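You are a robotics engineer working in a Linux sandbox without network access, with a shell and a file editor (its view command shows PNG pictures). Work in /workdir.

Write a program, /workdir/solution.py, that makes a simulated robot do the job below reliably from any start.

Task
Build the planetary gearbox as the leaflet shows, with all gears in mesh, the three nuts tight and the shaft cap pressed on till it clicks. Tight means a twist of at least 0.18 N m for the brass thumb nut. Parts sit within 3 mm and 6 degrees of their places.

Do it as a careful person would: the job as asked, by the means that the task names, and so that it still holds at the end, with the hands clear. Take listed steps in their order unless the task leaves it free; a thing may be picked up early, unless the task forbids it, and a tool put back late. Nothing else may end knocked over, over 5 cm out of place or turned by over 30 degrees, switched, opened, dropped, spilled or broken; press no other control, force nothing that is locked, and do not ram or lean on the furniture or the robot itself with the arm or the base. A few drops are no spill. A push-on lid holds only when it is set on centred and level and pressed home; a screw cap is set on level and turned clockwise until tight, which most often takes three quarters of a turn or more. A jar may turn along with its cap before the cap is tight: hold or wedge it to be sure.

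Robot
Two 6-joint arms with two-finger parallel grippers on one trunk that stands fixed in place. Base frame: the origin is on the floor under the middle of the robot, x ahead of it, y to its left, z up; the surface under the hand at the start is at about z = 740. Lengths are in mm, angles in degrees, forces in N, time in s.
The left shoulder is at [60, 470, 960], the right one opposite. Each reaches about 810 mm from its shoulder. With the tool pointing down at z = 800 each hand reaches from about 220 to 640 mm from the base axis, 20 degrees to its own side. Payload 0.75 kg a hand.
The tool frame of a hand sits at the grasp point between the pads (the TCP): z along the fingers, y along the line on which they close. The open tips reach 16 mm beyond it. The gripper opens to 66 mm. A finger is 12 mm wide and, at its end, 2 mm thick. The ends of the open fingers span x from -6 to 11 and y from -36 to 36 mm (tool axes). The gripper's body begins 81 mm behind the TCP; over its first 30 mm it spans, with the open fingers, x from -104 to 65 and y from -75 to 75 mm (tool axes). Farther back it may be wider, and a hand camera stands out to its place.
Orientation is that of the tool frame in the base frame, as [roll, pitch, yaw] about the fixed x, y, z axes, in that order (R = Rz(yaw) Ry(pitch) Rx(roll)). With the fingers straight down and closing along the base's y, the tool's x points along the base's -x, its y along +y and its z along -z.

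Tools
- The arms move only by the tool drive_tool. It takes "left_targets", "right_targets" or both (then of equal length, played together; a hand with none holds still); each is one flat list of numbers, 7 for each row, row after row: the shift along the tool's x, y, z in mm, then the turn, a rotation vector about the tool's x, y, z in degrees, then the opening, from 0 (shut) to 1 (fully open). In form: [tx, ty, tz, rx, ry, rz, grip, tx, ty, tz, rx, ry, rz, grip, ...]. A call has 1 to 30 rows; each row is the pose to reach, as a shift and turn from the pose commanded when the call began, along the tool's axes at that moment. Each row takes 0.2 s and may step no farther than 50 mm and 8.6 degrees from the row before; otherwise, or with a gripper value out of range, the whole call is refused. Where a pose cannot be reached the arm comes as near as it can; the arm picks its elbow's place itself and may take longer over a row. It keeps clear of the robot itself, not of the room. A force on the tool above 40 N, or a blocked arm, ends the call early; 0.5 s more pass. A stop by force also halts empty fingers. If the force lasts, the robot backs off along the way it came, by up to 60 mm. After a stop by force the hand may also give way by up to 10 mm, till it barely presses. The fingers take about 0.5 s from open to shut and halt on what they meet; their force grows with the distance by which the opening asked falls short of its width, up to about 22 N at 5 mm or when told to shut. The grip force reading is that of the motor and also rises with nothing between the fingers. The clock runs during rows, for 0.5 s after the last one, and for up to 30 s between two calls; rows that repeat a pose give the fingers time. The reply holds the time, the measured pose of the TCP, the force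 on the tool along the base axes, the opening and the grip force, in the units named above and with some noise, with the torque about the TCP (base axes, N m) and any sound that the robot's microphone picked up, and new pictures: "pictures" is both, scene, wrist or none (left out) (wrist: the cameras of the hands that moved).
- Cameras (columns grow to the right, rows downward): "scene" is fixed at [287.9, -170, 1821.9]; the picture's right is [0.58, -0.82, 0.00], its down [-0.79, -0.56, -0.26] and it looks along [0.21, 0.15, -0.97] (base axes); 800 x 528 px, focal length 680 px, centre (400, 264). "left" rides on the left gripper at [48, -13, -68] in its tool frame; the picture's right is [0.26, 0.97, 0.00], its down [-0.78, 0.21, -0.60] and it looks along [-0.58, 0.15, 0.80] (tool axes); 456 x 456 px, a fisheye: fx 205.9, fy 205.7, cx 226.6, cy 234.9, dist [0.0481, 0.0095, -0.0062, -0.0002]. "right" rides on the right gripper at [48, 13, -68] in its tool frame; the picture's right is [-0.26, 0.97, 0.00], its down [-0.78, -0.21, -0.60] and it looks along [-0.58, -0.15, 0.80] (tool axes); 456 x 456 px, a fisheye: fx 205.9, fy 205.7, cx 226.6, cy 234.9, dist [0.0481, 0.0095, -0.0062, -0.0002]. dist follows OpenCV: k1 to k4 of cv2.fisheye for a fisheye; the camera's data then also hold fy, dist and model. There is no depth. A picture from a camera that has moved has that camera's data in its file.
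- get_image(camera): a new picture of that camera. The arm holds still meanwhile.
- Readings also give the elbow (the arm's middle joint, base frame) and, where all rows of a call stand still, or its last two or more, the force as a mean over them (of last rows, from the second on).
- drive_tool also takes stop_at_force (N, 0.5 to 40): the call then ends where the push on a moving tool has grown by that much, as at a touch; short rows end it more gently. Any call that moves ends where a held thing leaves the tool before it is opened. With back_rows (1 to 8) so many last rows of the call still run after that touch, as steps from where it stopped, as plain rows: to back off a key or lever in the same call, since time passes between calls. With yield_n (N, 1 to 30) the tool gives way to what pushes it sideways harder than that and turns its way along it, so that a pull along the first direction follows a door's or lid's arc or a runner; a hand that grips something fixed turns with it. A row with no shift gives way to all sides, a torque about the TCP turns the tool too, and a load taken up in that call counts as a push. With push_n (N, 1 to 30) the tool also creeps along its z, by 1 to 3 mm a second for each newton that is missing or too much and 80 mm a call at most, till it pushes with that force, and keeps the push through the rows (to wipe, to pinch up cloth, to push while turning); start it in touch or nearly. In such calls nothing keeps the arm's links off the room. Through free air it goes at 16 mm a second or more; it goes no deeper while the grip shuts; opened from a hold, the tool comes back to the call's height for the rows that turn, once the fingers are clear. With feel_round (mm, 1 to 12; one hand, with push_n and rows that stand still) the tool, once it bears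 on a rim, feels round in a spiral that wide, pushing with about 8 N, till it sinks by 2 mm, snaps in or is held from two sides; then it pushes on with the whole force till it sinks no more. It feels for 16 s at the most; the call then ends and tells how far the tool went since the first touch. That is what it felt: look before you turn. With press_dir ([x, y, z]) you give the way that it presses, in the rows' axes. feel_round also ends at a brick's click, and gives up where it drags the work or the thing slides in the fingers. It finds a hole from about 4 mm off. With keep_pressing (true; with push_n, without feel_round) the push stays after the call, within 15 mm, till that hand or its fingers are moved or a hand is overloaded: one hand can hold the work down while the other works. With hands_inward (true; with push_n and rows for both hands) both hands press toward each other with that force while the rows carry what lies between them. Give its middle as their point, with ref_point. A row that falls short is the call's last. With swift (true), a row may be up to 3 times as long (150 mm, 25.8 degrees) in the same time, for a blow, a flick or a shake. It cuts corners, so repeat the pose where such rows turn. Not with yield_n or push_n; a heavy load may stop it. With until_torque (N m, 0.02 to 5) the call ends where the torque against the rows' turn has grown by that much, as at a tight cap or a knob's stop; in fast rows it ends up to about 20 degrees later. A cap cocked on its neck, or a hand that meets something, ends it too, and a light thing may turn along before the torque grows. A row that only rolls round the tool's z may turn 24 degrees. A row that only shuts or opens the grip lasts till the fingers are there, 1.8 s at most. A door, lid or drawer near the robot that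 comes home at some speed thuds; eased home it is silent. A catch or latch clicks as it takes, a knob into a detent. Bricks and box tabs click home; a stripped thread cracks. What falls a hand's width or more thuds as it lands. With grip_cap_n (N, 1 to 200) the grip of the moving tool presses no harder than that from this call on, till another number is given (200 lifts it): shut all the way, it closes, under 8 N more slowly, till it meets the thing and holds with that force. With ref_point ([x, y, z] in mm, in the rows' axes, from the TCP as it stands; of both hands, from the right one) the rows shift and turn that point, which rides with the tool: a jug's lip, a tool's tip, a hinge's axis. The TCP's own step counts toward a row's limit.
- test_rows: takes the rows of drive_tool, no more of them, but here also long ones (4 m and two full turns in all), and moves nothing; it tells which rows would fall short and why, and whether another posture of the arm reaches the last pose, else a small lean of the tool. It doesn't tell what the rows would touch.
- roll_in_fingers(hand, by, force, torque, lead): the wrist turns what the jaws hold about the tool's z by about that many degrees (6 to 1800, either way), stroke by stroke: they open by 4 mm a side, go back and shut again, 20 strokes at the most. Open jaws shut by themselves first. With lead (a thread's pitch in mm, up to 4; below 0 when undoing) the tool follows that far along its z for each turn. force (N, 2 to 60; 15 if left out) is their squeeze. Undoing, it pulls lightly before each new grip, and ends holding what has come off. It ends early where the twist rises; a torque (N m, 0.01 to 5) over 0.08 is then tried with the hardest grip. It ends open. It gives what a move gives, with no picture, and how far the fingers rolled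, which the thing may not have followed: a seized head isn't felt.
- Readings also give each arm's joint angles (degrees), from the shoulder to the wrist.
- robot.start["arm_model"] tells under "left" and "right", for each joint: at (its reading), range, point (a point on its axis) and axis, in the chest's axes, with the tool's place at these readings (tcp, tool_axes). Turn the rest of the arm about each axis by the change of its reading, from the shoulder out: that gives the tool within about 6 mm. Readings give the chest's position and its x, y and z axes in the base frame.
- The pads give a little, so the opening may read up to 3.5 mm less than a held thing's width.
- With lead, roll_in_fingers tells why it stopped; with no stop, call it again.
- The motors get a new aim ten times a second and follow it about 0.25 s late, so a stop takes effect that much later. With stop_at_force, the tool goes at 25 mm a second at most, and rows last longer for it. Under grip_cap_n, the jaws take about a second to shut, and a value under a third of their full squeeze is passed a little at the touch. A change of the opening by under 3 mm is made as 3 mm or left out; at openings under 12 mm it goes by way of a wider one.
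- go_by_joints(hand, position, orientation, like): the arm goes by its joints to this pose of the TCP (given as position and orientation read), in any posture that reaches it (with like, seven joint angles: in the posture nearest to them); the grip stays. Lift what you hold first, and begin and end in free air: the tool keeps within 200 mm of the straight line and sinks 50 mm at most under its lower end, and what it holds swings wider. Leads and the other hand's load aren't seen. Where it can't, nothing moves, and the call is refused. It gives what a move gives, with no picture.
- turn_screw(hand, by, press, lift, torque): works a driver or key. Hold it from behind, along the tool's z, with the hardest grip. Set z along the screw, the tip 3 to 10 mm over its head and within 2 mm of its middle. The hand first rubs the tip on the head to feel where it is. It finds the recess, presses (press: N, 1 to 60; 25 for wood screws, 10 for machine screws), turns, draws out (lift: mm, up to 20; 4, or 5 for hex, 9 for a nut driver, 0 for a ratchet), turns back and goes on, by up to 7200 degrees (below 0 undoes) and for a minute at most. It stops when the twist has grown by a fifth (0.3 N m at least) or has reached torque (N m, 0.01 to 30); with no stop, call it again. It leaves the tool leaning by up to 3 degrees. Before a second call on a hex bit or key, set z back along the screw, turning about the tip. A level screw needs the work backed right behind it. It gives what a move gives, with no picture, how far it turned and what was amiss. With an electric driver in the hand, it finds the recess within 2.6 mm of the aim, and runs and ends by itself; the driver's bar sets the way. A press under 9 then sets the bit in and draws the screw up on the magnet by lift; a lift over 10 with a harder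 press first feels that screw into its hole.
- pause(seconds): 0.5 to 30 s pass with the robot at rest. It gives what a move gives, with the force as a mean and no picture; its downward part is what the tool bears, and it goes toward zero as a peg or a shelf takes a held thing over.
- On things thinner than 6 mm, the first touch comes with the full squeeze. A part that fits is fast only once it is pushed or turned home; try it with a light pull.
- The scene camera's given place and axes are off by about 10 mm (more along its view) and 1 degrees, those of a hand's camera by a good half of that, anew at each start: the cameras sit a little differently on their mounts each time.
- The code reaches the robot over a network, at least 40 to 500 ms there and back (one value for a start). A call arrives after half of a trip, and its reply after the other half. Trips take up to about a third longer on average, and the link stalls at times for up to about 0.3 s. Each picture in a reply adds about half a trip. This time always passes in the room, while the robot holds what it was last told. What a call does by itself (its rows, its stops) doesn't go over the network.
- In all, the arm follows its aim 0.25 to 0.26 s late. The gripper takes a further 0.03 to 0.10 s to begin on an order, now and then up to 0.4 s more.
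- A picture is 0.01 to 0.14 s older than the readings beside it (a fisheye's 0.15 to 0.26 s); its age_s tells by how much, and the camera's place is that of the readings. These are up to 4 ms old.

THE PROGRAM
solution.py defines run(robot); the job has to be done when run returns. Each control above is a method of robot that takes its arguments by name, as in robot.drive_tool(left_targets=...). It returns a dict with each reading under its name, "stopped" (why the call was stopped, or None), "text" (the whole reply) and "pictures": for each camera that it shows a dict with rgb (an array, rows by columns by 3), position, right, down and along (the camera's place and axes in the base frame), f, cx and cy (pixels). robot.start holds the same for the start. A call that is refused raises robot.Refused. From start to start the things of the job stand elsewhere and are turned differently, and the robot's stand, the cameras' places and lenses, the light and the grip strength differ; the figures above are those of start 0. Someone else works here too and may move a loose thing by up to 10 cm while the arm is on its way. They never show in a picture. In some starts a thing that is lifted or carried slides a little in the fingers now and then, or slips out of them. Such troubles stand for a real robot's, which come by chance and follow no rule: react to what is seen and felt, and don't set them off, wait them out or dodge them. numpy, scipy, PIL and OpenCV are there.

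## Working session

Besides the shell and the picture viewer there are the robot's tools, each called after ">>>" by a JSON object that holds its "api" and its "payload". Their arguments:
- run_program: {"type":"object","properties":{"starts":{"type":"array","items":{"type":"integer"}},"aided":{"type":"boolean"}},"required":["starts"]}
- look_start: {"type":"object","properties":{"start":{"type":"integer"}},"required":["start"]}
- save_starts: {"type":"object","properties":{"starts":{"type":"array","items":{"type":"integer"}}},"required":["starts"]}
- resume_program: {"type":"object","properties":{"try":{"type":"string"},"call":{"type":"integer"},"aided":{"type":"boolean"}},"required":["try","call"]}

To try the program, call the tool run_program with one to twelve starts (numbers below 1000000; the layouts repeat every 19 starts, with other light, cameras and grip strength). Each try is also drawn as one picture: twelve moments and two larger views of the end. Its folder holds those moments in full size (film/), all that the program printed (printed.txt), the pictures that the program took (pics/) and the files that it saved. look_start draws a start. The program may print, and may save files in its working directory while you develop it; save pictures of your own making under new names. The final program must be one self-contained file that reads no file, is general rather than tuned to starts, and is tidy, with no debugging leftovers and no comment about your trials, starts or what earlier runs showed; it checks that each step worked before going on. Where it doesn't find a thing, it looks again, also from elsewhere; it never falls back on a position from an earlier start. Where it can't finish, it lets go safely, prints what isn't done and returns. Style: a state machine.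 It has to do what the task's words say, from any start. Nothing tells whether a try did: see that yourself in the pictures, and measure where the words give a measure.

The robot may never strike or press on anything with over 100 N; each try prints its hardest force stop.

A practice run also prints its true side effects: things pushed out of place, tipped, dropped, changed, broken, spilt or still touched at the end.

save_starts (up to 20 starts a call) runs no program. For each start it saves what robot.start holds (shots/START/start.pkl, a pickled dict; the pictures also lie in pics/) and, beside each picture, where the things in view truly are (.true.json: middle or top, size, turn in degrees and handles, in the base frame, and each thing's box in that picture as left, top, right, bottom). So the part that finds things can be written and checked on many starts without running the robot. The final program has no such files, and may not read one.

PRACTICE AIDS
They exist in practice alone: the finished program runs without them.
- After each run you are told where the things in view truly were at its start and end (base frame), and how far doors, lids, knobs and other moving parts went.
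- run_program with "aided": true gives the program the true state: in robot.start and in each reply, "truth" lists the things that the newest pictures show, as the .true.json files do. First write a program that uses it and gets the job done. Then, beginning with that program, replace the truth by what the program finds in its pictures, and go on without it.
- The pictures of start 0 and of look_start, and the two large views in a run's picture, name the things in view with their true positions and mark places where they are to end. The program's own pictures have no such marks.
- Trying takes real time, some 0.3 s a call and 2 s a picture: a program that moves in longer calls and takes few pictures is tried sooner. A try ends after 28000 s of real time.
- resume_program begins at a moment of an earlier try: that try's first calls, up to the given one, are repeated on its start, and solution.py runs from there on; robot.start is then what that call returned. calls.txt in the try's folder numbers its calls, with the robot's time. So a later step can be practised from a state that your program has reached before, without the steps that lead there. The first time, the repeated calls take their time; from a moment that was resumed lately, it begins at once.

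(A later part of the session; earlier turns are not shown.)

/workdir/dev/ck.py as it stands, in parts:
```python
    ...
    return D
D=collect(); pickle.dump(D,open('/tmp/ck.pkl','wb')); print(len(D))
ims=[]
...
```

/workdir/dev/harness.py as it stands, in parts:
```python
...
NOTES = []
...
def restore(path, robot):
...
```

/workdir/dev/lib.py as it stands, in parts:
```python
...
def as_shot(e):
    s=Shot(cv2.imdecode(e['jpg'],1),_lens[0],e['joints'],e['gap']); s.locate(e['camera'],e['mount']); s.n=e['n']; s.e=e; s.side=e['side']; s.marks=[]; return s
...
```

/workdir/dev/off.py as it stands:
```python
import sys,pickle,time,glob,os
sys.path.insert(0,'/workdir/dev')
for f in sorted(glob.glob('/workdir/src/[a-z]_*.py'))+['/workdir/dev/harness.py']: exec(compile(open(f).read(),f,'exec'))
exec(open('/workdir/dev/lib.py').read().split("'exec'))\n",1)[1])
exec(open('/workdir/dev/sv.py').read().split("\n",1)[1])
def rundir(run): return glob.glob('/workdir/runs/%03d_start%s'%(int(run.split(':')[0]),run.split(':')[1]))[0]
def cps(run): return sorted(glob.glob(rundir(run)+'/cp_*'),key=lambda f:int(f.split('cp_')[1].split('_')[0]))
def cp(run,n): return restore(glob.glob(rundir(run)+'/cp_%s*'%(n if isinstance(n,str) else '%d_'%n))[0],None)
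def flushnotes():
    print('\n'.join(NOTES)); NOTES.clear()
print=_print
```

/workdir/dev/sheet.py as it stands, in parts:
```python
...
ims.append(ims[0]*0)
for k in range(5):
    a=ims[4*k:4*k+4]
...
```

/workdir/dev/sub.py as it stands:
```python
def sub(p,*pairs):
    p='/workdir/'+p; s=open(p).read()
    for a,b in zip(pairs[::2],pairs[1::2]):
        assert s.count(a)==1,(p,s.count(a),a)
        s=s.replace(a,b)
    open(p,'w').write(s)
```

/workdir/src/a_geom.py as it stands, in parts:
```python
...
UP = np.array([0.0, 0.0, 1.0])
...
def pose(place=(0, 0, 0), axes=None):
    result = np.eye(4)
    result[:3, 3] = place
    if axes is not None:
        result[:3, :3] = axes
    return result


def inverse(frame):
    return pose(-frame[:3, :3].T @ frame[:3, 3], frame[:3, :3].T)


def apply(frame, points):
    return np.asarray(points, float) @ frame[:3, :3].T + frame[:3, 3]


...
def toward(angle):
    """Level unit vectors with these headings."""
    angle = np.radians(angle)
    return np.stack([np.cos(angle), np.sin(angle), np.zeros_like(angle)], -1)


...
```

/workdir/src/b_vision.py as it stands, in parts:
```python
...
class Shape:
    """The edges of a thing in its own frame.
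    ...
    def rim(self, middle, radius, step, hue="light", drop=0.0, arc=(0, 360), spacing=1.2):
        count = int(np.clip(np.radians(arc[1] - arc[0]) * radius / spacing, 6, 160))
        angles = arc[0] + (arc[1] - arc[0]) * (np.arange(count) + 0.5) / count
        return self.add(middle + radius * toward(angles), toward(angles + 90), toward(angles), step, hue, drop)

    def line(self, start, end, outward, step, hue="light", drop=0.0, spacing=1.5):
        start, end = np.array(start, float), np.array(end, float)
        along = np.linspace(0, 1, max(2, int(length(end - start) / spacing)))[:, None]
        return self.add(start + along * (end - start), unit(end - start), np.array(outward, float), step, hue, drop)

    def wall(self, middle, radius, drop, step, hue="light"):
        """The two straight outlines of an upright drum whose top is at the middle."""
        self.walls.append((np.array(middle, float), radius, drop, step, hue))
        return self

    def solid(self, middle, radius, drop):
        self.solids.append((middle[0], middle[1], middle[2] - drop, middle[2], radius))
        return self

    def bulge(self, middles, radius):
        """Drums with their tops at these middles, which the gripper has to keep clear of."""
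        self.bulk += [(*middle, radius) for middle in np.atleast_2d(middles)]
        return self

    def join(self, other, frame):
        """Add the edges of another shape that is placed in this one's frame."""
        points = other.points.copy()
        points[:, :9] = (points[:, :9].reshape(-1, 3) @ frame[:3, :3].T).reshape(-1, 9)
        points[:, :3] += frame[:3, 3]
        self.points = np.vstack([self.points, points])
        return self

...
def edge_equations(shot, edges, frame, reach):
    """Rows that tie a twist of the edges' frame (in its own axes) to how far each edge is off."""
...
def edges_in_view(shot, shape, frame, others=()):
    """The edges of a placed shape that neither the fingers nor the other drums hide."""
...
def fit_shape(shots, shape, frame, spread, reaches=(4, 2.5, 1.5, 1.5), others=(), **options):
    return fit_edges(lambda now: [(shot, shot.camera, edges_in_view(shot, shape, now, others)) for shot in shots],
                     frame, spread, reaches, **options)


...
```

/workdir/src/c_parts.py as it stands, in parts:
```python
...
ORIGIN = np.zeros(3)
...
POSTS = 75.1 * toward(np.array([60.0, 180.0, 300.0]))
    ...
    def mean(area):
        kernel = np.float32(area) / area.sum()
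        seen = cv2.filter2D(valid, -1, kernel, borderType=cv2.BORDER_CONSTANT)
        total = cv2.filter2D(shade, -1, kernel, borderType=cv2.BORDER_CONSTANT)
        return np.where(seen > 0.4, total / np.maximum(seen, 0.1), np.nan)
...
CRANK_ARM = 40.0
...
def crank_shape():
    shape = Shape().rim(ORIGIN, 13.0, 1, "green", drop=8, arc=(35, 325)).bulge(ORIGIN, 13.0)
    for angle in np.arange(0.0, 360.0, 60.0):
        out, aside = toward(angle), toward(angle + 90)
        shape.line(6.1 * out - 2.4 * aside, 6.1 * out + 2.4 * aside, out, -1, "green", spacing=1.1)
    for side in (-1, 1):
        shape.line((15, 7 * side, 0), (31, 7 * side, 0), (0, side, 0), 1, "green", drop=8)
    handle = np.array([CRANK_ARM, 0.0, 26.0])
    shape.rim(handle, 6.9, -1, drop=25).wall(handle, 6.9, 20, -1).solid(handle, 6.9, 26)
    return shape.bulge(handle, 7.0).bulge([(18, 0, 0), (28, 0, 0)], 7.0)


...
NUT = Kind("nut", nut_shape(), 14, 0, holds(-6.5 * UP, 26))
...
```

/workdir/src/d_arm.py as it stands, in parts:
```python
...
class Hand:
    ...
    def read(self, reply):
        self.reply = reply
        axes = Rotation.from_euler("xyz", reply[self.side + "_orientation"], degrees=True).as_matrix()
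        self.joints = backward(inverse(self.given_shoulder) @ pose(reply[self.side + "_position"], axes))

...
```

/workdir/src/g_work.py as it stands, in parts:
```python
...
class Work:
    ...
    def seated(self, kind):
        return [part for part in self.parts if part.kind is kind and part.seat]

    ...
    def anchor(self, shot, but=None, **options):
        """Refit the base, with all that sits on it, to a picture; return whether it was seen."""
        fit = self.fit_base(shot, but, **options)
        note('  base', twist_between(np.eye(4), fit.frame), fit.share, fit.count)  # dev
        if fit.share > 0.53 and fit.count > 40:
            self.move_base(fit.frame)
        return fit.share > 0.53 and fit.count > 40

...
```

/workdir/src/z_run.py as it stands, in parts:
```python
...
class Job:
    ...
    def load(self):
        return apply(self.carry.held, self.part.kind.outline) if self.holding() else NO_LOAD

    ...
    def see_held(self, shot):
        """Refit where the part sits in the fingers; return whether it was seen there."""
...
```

View /workdir/v/a.png

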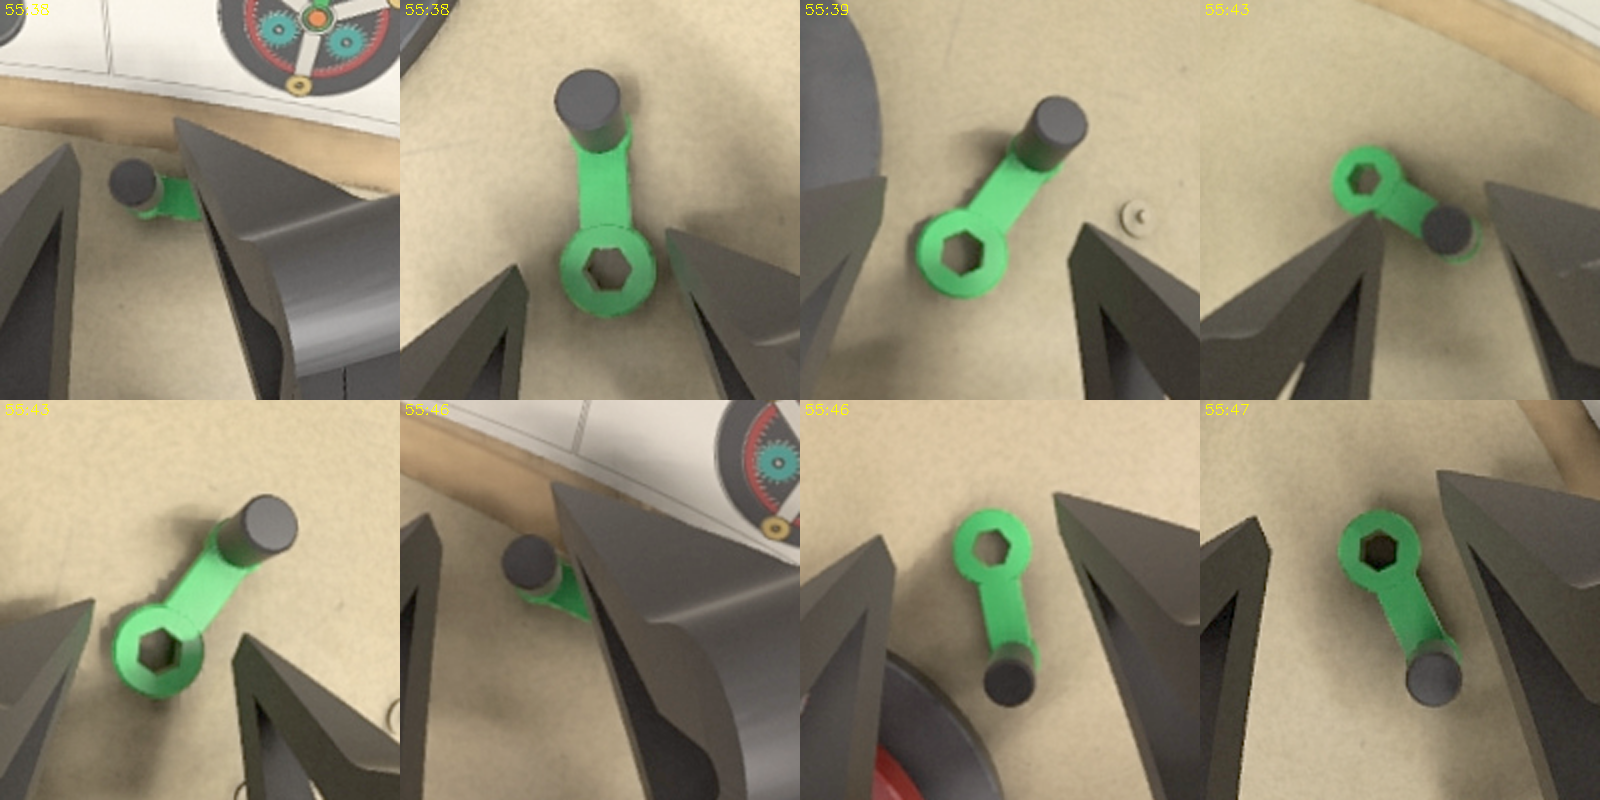

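```bash
cd /workdir/dev; cat > ck2.py <<'E'
from off import *
import pickle
D=pickle.load(open('/tmp/ck.pkl','rb'))
D=[(r,n,f,[as_shot(e) for e in es]) for r,n,f,es in D[::2]]
P=dict(hub=13.0,hubdrop=8.0,hex=6.1,hexz=0.0,arm=7.0,armz=0.0,armdrop=8.0,hx=40.0,hz=26.0,hr=6.9,hdrop=25.0)
def make(p):
    shape = Shape().rim(ORIGIN, p['hub'], 1, "green", drop=p['hubdrop'], arc=(35, 325)); g=[len(shape.points)]
    for angle in np.arange(0.0, 360.0, 60.0):
        out, aside = toward(angle), toward(angle + 90)
        shape.line(p['hex'] * out - 2.4 * aside+p['hexz']*UP, p['hex'] * out + 2.4 * aside+p['hexz']*UP, out, -1, "green", spacing=1.1)
    for side in (-1, 1):
        shape.line((15, p['arm'] * side, p['armz']), (31, p['arm'] * side, p['armz']), (0, side, 0), 1, "green", drop=p['armdrop'])
    handle = np.array([p['hx'], 0.0, p['hz']])
    shape.rim(handle, p['hr'], -1, drop=p['hdrop']).wall(handle, p['hr'], 20, -1).solid(handle, p['hr'], p['hz'])
    return shape
def score(p,frames):
    sh=make(p); t=0; n=0
    for (r,_,_,ss),f in zip(D,frames):
        for s in ss:
            e=edges_in_view(s,sh,f)
            if len(e)<5: continue
            rows,m,w=edge_equations(s,e,inverse(s.camera)@f,2.5); t+=(w*np.exp(-(m/0.8)**2)).sum(); n+=len(e)
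    return t/n
frames=[f for _,_,f,_ in D]
for it in range(4):
    sh=make(P); fits=[fit_shape(ss,sh,f,(0.01,0.01,2,2,2,2 if len(ss)>1 else .6)) for (_,_,_,ss),f in zip(D,frames)]; frames=[f.frame for f in fits]
    print(it,np.mean([f.share for f in fits]).round(3),np.quantile([f.share for f in fits],[.1,.25]).round(2),round(score(P,frames),3),{k:round(v,2) for k,v in P.items()},flush=True)
    for k in P:
        st=dict(hub=.2,hex=.2,arm=.2,hr=.2,hx=.4).get(k,1.0)
        sc=[score({**P,k:P[k]+d*st},frames) for d in (-1,0,1)]
        c=sc[0]-2*sc[1]+sc[2]; d=np.clip((sc[0]-sc[2])/(2*c),-2,2) if c<0 else 1.5*np.sign(sc[2]-sc[0])
        P[k]=float(P[k]+d*st)
E
time python3 ck2.py
```

```text
Traceback (most recent call last):
  File "/workdir/dev/ck2.py", line 4, in <module>
    D=[(r,n,f,[as_shot(e) for e in es]) for r,n,f,es in D[::2]]
               ~~~~~~~^^^
  File "<string>", line 37, in as_shot
IndexError: list index out of range

real	0m0.534s
user	0m0.675s
sys	0m0.056s
```

```bash
cd /workdir/dev; sed -i 's/^D=pickle.load(open(.\/tmp\/ck.pkl.,.rb.))/load("57:74"); D=pickle.load(open("\/tmp\/ck.pkl","rb"))/' ck2.py; time python3 ck2.py
```

```text
0 0.647 [0.   0.66] 0.648 {'hub': 13.0, 'hubdrop': 8.0, 'hex': 6.1, 'hexz': 0.0, 'arm': 7.0, 'armz': 0.0, 'armdrop': 8.0, 'hx': 40.0, 'hz': 26.0, 'hr': 6.9, 'hdrop': 25.0}
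1 0.695 [0.   0.74] 0.701 {'hub': 13.1, 'hubdrop': 9.5, 'hex': 6.07, 'hexz': 0.45, 'arm': 6.89, 'armz': 0.23, 'armdrop': 7.81, 'hx': 39.84, 'hz': 25.85, 'hr': 7.1, 'hdrop': 24.44}
2 0.729 [0.   0.79] 0.733 {'hub': 13.14, 'hubdrop': 8.64, 'hex': 6.06, 'hexz': 0.68, 'arm': 6.88, 'armz': 0.32, 'armdrop': 7.8, 'hx': 39.8, 'hz': 25.6, 'hr': 7.25, 'hdrop': 23.86}
3 0.746 [0.  0.8] 0.755 {'hub': 13.19, 'hubdrop': 8.2, 'hex': 6.05, 'hexz': 0.88, 'arm': 6.87, 'armz': 0.4, 'armdrop': 7.82, 'hx': 39.8, 'hz': 25.34, 'hr': 7.35, 'hdrop': 23.42}
real	0m16.552s
user	0m16.075s
sys	0m0.672s
```

```bash
cd /workdir/dev; sed -i "s/^P=.*/P={'hub': 13.19, 'hubdrop': 8.2, 'hex': 6.05, 'hexz': 0.88, 'arm': 6.87, 'armz': 0.4, 'armdrop': 7.82, 'hx': 39.8, 'hz': 25.34, 'hr': 7.35, 'hdrop': 23.42}/; s/range(4)/range(9)/; s/D\[::2\]/D/" ck2.py; time python3 ck2.py
```

```text
0 0.726 [0.   0.77] 0.734 {'hub': 13.19, 'hubdrop': 8.2, 'hex': 6.05, 'hexz': 0.88, 'arm': 6.87, 'armz': 0.4, 'armdrop': 7.82, 'hx': 39.8, 'hz': 25.34, 'hr': 7.35, 'hdrop': 23.42}
1 0.739 [0.  0.8] 0.751 {'hub': 13.22, 'hubdrop': 7.41, 'hex': 6.04, 'hexz': 1.05, 'arm': 6.86, 'armz': 0.57, 'armdrop': 7.32, 'hx': 39.78, 'hz': 25.13, 'hr': 7.42, 'hdrop': 23.12}
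2 0.743 [0.  0.8] 0.76 {'hub': 13.25, 'hubdrop': 6.49, 'hex': 6.04, 'hexz': 1.17, 'arm': 6.86, 'armz': 0.65, 'armdrop': 6.16, 'hx': 39.79, 'hz': 25.02, 'hr': 7.45, 'hdrop': 22.9}
3 0.748 [0.   0.81] 0.769 {'hub': 13.28, 'hubdrop': 4.99, 'hex': 6.04, 'hexz': 1.25, 'arm': 6.86, 'armz': 0.72, 'armdrop': 4.66, 'hx': 39.8, 'hz': 24.95, 'hr': 7.48, 'hdrop': 22.76}
4 0.753 [0.   0.81] 0.78 {'hub': 13.29, 'hubdrop': 3.49, 'hex': 6.04, 'hexz': 1.3, 'arm': 6.88, 'armz': 0.7, 'armdrop': 3.96, 'hx': 39.81, 'hz': 24.9, 'hr': 7.5, 'hdrop': 22.66}
5 0.758 [0.   0.82] 0.788 {'hub': 13.31, 'hubdrop': 1.49, 'hex': 6.03, 'hexz': 1.33, 'arm': 6.9, 'armz': 0.65, 'armdrop': 3.47, 'hx': 39.82, 'hz': 24.86, 'hr': 7.51, 'hdrop': 22.58}
6 0.759 [0.   0.82] 0.791 {'hub': 13.34, 'hubdrop': 1.13, 'hex': 6.03, 'hexz': 1.38, 'arm': 6.92, 'armz': 0.6, 'armdrop': 3.06, 'hx': 39.84, 'hz': 24.83, 'hr': 7.52, 'hdrop': 22.51}
7 0.76 [0.   0.82] 0.793 {'hub': 13.35, 'hubdrop': 1.04, 'hex': 6.03, 'hexz': 1.43, 'arm': 6.93, 'armz': 0.55, 'armdrop': 2.81, 'hx': 39.86, 'hz': 24.81, 'hr': 7.53, 'hdrop': 22.47}
8 0.76 [0.   0.82] 0.794 {'hub': 13.37, 'hubdrop': 0.95, 'hex': 6.04, 'hexz': 1.46, 'arm': 6.95, 'armz': 0.51, 'armdrop': 2.49, 'hx': 39.87, 'hz': 24.8, 'hr': 7.54, 'hdrop': 22.43}
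real	1m5.307s
user	1m4.288s
sys	0m1.200s
```

```bash
cd /workdir/dev; python3 - <<'E'
s=open('ck2.py').read()
import re
s=re.sub(r'^P=.*$',"P={'hub': 13.05, 'hubdrop': 6.0, 'hex': 6.1, 'hexz': 0.0, 'arm': 7.0, 'armz': 0.0, 'armdrop': 6.0, 'hx': 40.0, 'hz': 24.0, 'hr': 7.45, 'hdrop': 23.0}",s,flags=re.M)
s=s.replace("for k in P:","print('   z',np.median([f.frame[2,3]-d[2][2,3] for f,d in zip(fits,D) if len(d[3])>1]).round(2),np.median([f.frame[2,3] for f,d in zip(fits,D) if len(d[3])>1 and f.frame[2,3]>-4]).round(2))\n    for k in ('hx','hz','hr','hdrop','hub','hex','arm'):").replace('range(9)','range(5)')
open('ck2.py','w').write(s)
E
python3 ck2.py; sed -n '175,245p' ../src/c_parts.py | grep -n -i crank
```

```text
0 0.736 [0.  0.8] 0.74 {'hub': 13.05, 'hubdrop': 6.0, 'hex': 6.1, 'hexz': 0.0, 'arm': 7.0, 'armz': 0.0, 'armdrop': 6.0, 'hx': 40.0, 'hz': 24.0, 'hr': 7.45, 'hdrop': 23.0}
   z 0.08 -0.05
1 0.742 [0.  0.8] 0.755 {'hub': 13.13, 'hubdrop': 6.0, 'hex': 6.06, 'hexz': 0.0, 'arm': 6.87, 'armz': 0.0, 'armdrop': 6.0, 'hx': 39.98, 'hz': 24.05, 'hr': 7.49, 'hdrop': 22.79}
   z -0.05 -0.17
2 0.742 [0.   0.79] 0.758 {'hub': 13.16, 'hubdrop': 6.0, 'hex': 6.06, 'hexz': 0.0, 'arm': 6.88, 'armz': 0.0, 'armdrop': 6.0, 'hx': 39.96, 'hz': 24.06, 'hr': 7.52, 'hdrop': 22.65}
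   z -0.1 -0.21
3 0.742 [0.   0.79] 0.759 {'hub': 13.18, 'hubdrop': 6.0, 'hex': 6.06, 'hexz': 0.0, 'arm': 6.88, 'armz': 0.0, 'armdrop': 6.0, 'hx': 39.94, 'hz': 24.06, 'hr': 7.53, 'hdrop': 22.55}
   z -0.14 -0.24
4 0.742 [0.   0.78] 0.76 {'hub': 13.19, 'hubdrop': 6.0, 'hex': 6.07, 'hexz': 0.0, 'arm': 6.89, 'armz': 0.0, 'armdrop': 6.0, 'hx': 39.93, 'hz': 24.05, 'hr': 7.54, 'hdrop': 22.47}
   z -0.16 -0.26
33:CRANK = Kind("crank", crank_shape(), 8.5, 360, holds(-5.5 * UP, 26, ALL_ROUND[abs(wrap(ALL_ROUND, 180)) < 42])
34:             + holds((CRANK_ARM, 0, 12), 14, cost=lambda azimuth: 1.5, wobble=28.0))
44:        self.period = 60 if kind is CRANK else kind.period
52:         + [Seat(CRANK, ORIGIN, 55.0, 19.5, 5.0, 1.5), Seat(CAP, ORIGIN, 73.0, 8.0, 3.5, 0.3)])
```

```bash
cd /workdir; python3 - <<'E'
exec(open('dev/sub.py').read())
sub('src/c_parts.py','''Shape().rim(ORIGIN, 13.0, 1, "green", drop=8, arc=(35, 325)).bulge(ORIGIN, 13.0)''','''Shape().rim(ORIGIN, 13.15, 1, "green", drop=6, arc=(35, 325))''',
'''(0, side, 0), 1, "green", drop=8)
    handle = np.array([CRANK_ARM, 0.0, 26.0])
    shape.rim(handle, 6.9, -1, drop=25).wall(handle, 6.9, 20, -1).solid(handle, 6.9, 26)
    return shape.bulge(handle, 7.0).bulge([(18, 0, 0), (28, 0, 0)], 7.0)''','''(0, side, 0), 1, "green", drop=6)
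    for along, radius in ((0, 13.0), (18, 7.0), (28, 7.0)):
        shape.solid((along, 0, 0), radius, 8).bulge((along, 0, 0), radius)
    handle = np.array([CRANK_ARM, 0.0, 24.0])
    return shape.rim(handle, 7.5, -1, drop=22.6).wall(handle, 7.5, 20, -1).solid(handle, 7.5, 24).bulge(handle, 7.5)''',
'(15, 7 * side, 0), (31, 7 * side, 0)','(15, 6.9 * side, 0), (31, 6.9 * side, 0)')
E
sed -n '/^def hidden_by/,/^def /p' src/b_vision.py | head -30; cd dev; cat > ck3.py <<'E'
from off import *
for run in ('57:58','57:60','57:62','57:64','57:67','57:68','57:71','57:73'):
    S=[e for e in load(run) if e['kind']=='shot']
    for f in cps(run):
        if 'hover' not in f: continue
        n=int(f.split('cp_')[1].split('_')[0])
        if n<1100: continue
        job=restore(f,None)
        if job.step!=16: continue
        for p,post in zip(job.work.seated(NUT),POSTS): p.frame=pose(apply(job.work.base,post+57.4*UP))
        out=[]
        for e in [e for e in S if n<e['n']<=n+3][:2]:
            s=as_shot(e); s.marks=[]; NOTES.clear(); job.see_held(s); job.work.anchor(s)
            out.append(' '.join(x[7:] for x in NOTES))
        print(run,n,*out,sep='\n     ')
        break
E
python3 ck3.py
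```

```text
def hidden_by(drums, eye, points):
    """Which points the upright drums (x, y, low, high, radius) hide from the eye."""
    if not len(drums):
        return np.zeros(len(points), bool)
    drums, way = np.asarray(drums, float), (eye - points)[:, None]
    rise = np.where(abs(way[..., 2]) < 1e-6, 1e-6, way[..., 2])
    ends = [(drums[:, k] + inset - points[:, 2:]) / rise for k, inset in ((2, 0.3), (3, -0.3))]
    first, last = np.maximum(np.minimum(*ends), 0), np.minimum(np.maximum(*ends), 1)
    offset = points[:, None, :2] - drums[:, :2]
    nearest = np.clip(-(offset * way[..., :2]).sum(-1) / ((way[..., :2] ** 2).sum(-1) + 1e-9), first, last)
    apart = np.linalg.norm(offset + nearest[..., None] * way[..., :2], axis=-1)
    return ((first < last) & (apart < drums[:, 4] - 0.3)).any(1)


class Shape:
    """The edges of a thing in its own frame.

    An edge point holds: place (3), direction (3), outward (3), the drop to the lower rim that
    makes the outline on the near side, the step (1: brighter inside, -1: darker, 0: any change)
    and the hue in which it shows.
    """

    def __init__(self):
        self.points = np.zeros((0, 12))
        self.walls, self.solids, self.bulk = [], [], []

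    def add(self, places, directions, outward, step, hue="light", drop=0.0):
        tail = np.tile([drop, step, list(HUES).index(hue)], (len(places), 1))
        self.points = np.vstack([self.points, np.hstack([places, np.broadcast_to(directions, places.shape),
                                                         np.broadcast_to(outward, places.shape), tail])])
57:58
     1599
     in hand [-0.65 -2.5   1.36  1.31 -0.14 -0.71] 0.66 107 base [ -0.07  -0.02  -0.57 -15.04  10.51  -0.08] 0.69 99
     in hand [-0.34 -2.19  1.54  1.23 -0.15 -0.52] 0.71 115 base [ -0.02  -0.07  -3.65 -14.9   10.64   0.06] 0.67 97
57:60
     1255
     in hand [-1.97  4.86 -5.82  3.06  0.98  0.35] 0.68 78 base [ -0.03  -0.22  -7.14 -17.89  -4.28   0.31] 0.86 213
57:62
     1552
     in hand [-0.76 -0.95  5.58  3.08  2.38  0.4 ] 0.88 128 base [  0.01   0.01  -5.08 -13.41  10.87  -0.01] 0.61 38
57:64
     1455
     in hand [-0.18 -0.66 -0.32  1.28  0.61  0.19] 0.82 110 base [ 0.12  0.22 -9.48 -8.05  1.69 -0.12] 0.67 152
     in hand [-0.63 -0.8  -0.59  1.26  0.55  0.24] 0.81 109 base [-0.09  0.12 -8.96 -8.67  1.9  -0.13] 0.75 92
57:67
     1648
     in hand [-1.38 -0.28 -1.04  0.46 -0.28 -0.7 ] 0.74 108 base [  0.02   0.36  -3.05 -12.3   -3.06   0.03] 0.79 145
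     in hand [-0.9   1.44 -0.81  0.37 -0.26  0.1 ] 0.82 119 base [  0.21   0.11  -3.58 -13.08  -3.71   0.09] 0.78 105
57:68
     1863
     in hand [-0.27 -0.97  0.05 -1.23  0.12  1.19] 0.68 110 base [ 0.1   0.05 -6.45 -7.36 12.62 -0.02] 0.66 107
     in hand [-0.11 -1.63  0.35 -1.11  0.02  0.93] 0.73 119 base [ 0.02 -0.03 -6.75 -6.71 13.06 -0.02] 0.75 77
57:71
     1434
     in hand [-0.14 -1.06 -0.34  5.19  2.98  1.22] 0.78 116 base [ -0.08   0.24 -10.96 -11.79  -1.09  -0.1 ] 0.8 161
     in hand [-0.03 -1.2  -0.41  5.19  3.14  1.16] 0.77 114 base [ -0.01   0.22 -11.03 -11.67  -1.    -0.18] 0.87 145
57:73
     1629
     in hand [ 0.44 -3.95  0.87  1.   -0.08  0.44] 0.71 115 base [ 0.14  0.22 -7.67 -4.55  5.18 -0.1 ] 0.62 106
     in hand [ 0.48 -4.46  0.83  1.18 -0.01  0.12] 0.7 114 base [ 0.02 -0.   -7.28 -4.54  5.29 -0.05] 0.68 76
```

```bash
cd /workdir; for s in 60 62; do awk '/== choose 16/{f=1} f' runs/057_start$s/notes.txt | grep -v -e seated -e PRINT -e near -e sighted -e ' base ' -e '== [tlh][aoe][kyv]'| awk '/== choose 17/{exit} 1' | cut -c1-165; done
```

```text
1199 == choose 16 right t 2661.6
1199 == locate 16 right t 2661.6
1202 !! it has been moved
1202 == locate 16 right t 2670.1
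1206   measured [157.73 -67.93  -0.43] lean 0.0 yaw -81.97 0.82 387
1206   carry right 19.55 relay [  20. -140.    0.] lean 50 width 14 [  32.   67.   46.   -9.   20. -167.] [ 52.  58.  64. -56.  73. -59.]
1212   beside -0.97
1213   gripped -0.97 13.9
1215   in hand [-8.34 -0.84  1.83  1.69 -5.82  0.96] 0.69 72
1216   in hand [-7.23 -1.22  0.49  1.46 -3.88 -2.47] 0.73 72
1224   laid 2.86
1226 == locate 16 right t 2733.7
1229   measured [  22.21 -140.64    0.4 ] lean 0.0 yaw -144.86 0.69 301
1229   carry right 4.18  [-18.  -3.  57.] lean 33 width 26 [  37.   46.   84.  -22.   21. -148.] [  55.   61.   42.  -32.   62. -112.]
1234   beside 0.26
1235   gripped 0.26 26.2
1237 !! stopped in row 3 (right hand): the held thing left the tool
1237 == recover 16 right t 2753.9
1239 == search 16 right t 2756.5
1243   search 0.37@35,-130 0.11@11,-152
1243 == locate 16 right t 2772.9
1246   measured [  36.98 -129.83    0.3 ] lean 0.0 yaw -137.2 0.63 269
1246   carry right 7.63  [-18.  -3.  57.] lean 28 width 26 [ 30.  53.  67.  22.  41. 135.] [  49.   54.   53.  -13.   49. -153.]
1252   beside 0.2
1253   gripped 0.2 23.5
1255   in hand [-2.01  4.78 -4.59  2.45  0.95 -1.07] 0.57 65
1257   in hand [-3.    8.07 -5.44  3.25  0.99 -0.14] 0.6 69
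1259   in hand [-1.86  4.17 -4.96  2.67  0.83 -1.5 ] 0.62 71
1259 == insert 16 right t 2809.2
1259 !! it is not above its seat
1260   in hand [-2.69  4.96 -5.55  2.74  0.95 -1.47] 0.53 61
1262   in hand [-1.85  3.51 -5.05  2.44  0.84 -1.69] 0.58 67
1262 == insert 16 right t 2815.5
1279   lowered to 10.5 owed 9.1: 20.5(-0.3 -0.2) 18.9(-0.3 -0.1) 17.1(-0.6 -0.1) 15.3(-0.4 0.5) 11.4(-0.9 1.9) 10.7(-1.6 1.4) 10.8(-2.0 0.7) J 10.6(-1.4 -0.1) J 10.6
1281 == put_aside 16 right t 2841.4
1282   in hand [-4.   10.57 -6.92  3.27  1.19  0.5 ] 0.77 86
1291   laid 2.56
1293 == locate 16 right t 2856.2
1296   measured [  23.68 -187.46    1.48] lean 0.0 yaw 148.12 0.76 303
1296   carry right 6.29  [-18.  -4.  56.] lean 37 width 26 [ 43.  52.  73. -49.  53. -78.] [ 38.  61.  44.  34.  61. 113.]
1301   beside 0.44
1302   gripped 0.44 26.4
1304   in hand [-0.13 -5.11  0.74 -0.4  -0.16 -1.62] 0.61 96
1306   in hand [ 0.23 -5.05  0.79 -0.29 -0.11 -1.78] 0.62 98
1308   in hand [-0.25 -5.51  0.36 -0.23  0.   -1.9 ] 0.6 95
1308 == insert 16 right t 2889.2
1341   lowered to 9.4 owed 10.6: 22.1(-0.3 -0.7) 22.2(0.1 -0.9) 22.0(1.0 -1.1) 20.6(0.7 0.2) 20.7(0.8 0.1) 20.3(0.5 0.3) 20.8(-0.4 0.0) 18.6(-0.2 -0.2) 17.6(-0.3 -0.
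1345   in hand [-0.32 -7.02  0.18 -0.26 -0.04 -1.48] 0.61 96
1347   in hand [-0.57 -6.57 -0.05 -0.14 -0.01 -1.49] 0.67 106
1347 == insert 16 right t 2958.5
1366   lowered to 10.3 owed 8.6: 24.9(-1.7 -0.5) 22.3(-0.4 0.0) 20.1(-0.1 0.3) 19.9(-0.2 0.1) 18.6(-0.1 0.2) 15.8(0.2 0.3) 14.4(-0.0 0.0) 11.2(0.2 -0.7) 10.5(-0.6 -0
1368 !! it does not go in
1368 == put_aside 16 right t 2986.1
1369   in hand [-0.13 -6.18 -0.18 -0.21 -0.04 -1.54] 0.63 99
1375   laid 0.05
1377 !! it had to be laid down once more
1377 == locate 16 right t 2998.2
1380   measured [  21.76 -189.34    0.96] lean 0.0 yaw 148.92 0.68 269
1380   carry right 3.01  [-19.  -3.  57.] lean 33 width 26 [ 40.  48.  79. -45.  44. -90.] [  52.   53.   58.  -25.   44. -134.]
1386   beside -1.03
1387   gripped -1.03 25.7
1389   in hand [-2.15  3.55  0.25  0.59  0.18  0.64] 0.64 94
1390   in hand [-1.66  3.95  0.54  0.6   0.15  0.8 ] 0.65 97
1392   in hand [-0.79  1.44  1.26  0.43  0.02  0.07] 0.62 92
1392 == insert 16 right t 3025.2
1428   lowered to 2.9 owed 8.6: 23.5(-1.1 -0.7) 22.5(-0.7 -0.7) 16.5(2.2 1.5) 15.9(0.9 0.1) 14.3(-0.5 0.8) J 13.1(-0.1 0.0) 13.0(-0.4 -0.2) J 12.0(-0.0 -0.4) J 11.6(
1430 == check 16 right t 3092.3
1433   result [ 0.16 -0.54  0.83] lean 2.05 yaw -169.39 0.78 298
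1433 == advance 16 right t 3099.0
1480 == choose 16 right t 2974.6
1480 == locate 16 right t 2974.6
1483   measured [ 109.68 -147.8    -0.51] lean 0.0 yaw -90.33 0.73 303
1483   carry right 11.7 relay [ -30. -140.    0.] lean 37 width 14 [ 31.  61.  50.  17.  33. 160.] [ 33.  48.  77.  48.  34. 106.]
1489   beside -2.31
1498   beside -3.49
1499   gripped -3.49 13.9
1501   in hand [-0.86 -1.39  0.28  1.43 -1.53  4.82] 0.81 100
1502   in hand [-1.67 -0.47  0.26  1.24 -1.62  4.16] 0.8 99
1508   laid 0.91
1510 == locate 16 right t 3040.1
1514   measured [ -29.89 -137.95   -0.91] lean 0.0 yaw -60.46 0.74 330
1514   carry left 3.12  [-12.  11.  57.] lean 28 width 26 [ -46.   60.   53.  -13.   41. -160.] [ -31.   38.   84.  -28.   38. -130.]
1521   beside 4.5
1530   beside 3.58
1530 !! the fingers do not get down beside it
1530 == recover 16 left t 3069.6
1532 == locate 16 left t 3072.0
1536   measured [ -30.47 -137.5    -0.48] lean 0.0 yaw -59.94 0.72 340
1536   carry left 5.73  [-12.  11.  57.] lean 33 width 26 [-52.  59.  57.  23.  38. 135.] [-38.  35.  93.  11.  21. 159.]
1543   beside -2.74
1549   beside -0.29
1550   gripped -0.29 23.1
1552   in hand [-0.19 -0.64  4.78  3.35  2.52 -1.23] 0.75 107
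1552 == put_aside 16 left t 3107.9
1553   in hand [-0.03 -1.38  5.2   3.07  2.35 -1.  ] 0.65 93
1561   laid -1.08
1563 == locate 16 left t 3119.6
1567   measured [ -29.34 -140.2    -0.47] lean 0.0 yaw -59.78 0.75 328
1567   carry left 2.74  [-12.  11.  57.] lean 33 width 26 [ -45.   57.   60.  -17.   32. -157.] [ -30.   37.   88.  -38.   33. -120.]
1573   beside -0.06
1574   gripped -0.06 26.7
1576   in hand [-1.78 -1.54 -0.75  0.49  0.1  -1.26] 0.76 120
1577   in hand [-1.51  1.34 -0.71  0.86 -0.03 -1.47] 0.64 101
1579   in hand [-1.82 -0.96 -0.75  0.48 -0.06 -1.39] 0.72 113
1579 == insert 16 left t 3153.5
1594   lowered to 1.4 owed 2.7: 20.0(-0.1 -0.7) 19.8(0.3 -0.2) 19.3(-0.1 0.2) 18.4(-0.1 0.2) 16.6(-0.5 0.2) 14.6(-0.4 1.5) 11.8(0.2 2.4) 10.7(-1.0 1.2) J 8.4(0.9 -1.
1596 == check 16 left t 3169.4
1599   result [0.12 0.34 0.07] lean 0.9 yaw -64.26 0.67 271
1599 == advance 16 left t 3175.0
```

```bash
cd /workdir; cat dev/x55.py; echo ----; cat dev/x56.py; echo ----; cat build.py; wc -l src/*; ls runs | tail -5; df -h /workdir | tail -1
```

```text
MAX_SETBACKS = 5
def main(robot):
    Job.tighten = lambda self: self.advance
    Job.tighten.__name__ = 'tighten'
    job = Job(robot)
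    return job.run(job.calibrate)
----
MAX_SETBACKS = 6
----
import sys,glob,re
# build.py            -> final solution.py (dev lines stripped)
# build.py dev [f...] -> with the logging harness and the given scripts (main(robot) overrides the state machine)
src=''.join(open(f).read() for f in sorted(glob.glob('/workdir/src/[a-z]_*.py')))
if len(sys.argv)>1:
    src+=open('/workdir/dev/harness.py').read()+''.join('\n'+open(f).read() for f in sys.argv[2:])
else: src=re.sub(r'.*# dev\n','',src)
compile(src,'solution.py','exec'); open('/workdir/solution.py','w').write(src); print(len(src.split('\n')),'lines')
   158 src/a_geom.py
   354 src/b_vision.py
   261 src/c_parts.py
   351 src/d_arm.py
   161 src/e_plan.py
   173 src/f_survey.py
   221 src/g_work.py
   145 src/h_skills.py
   505 src/z_run.py
  2329 total
057_start67
057_start68
057_start71
057_start73
057_start74
/dev/vda        252G  9.2G   72G  12% /
```

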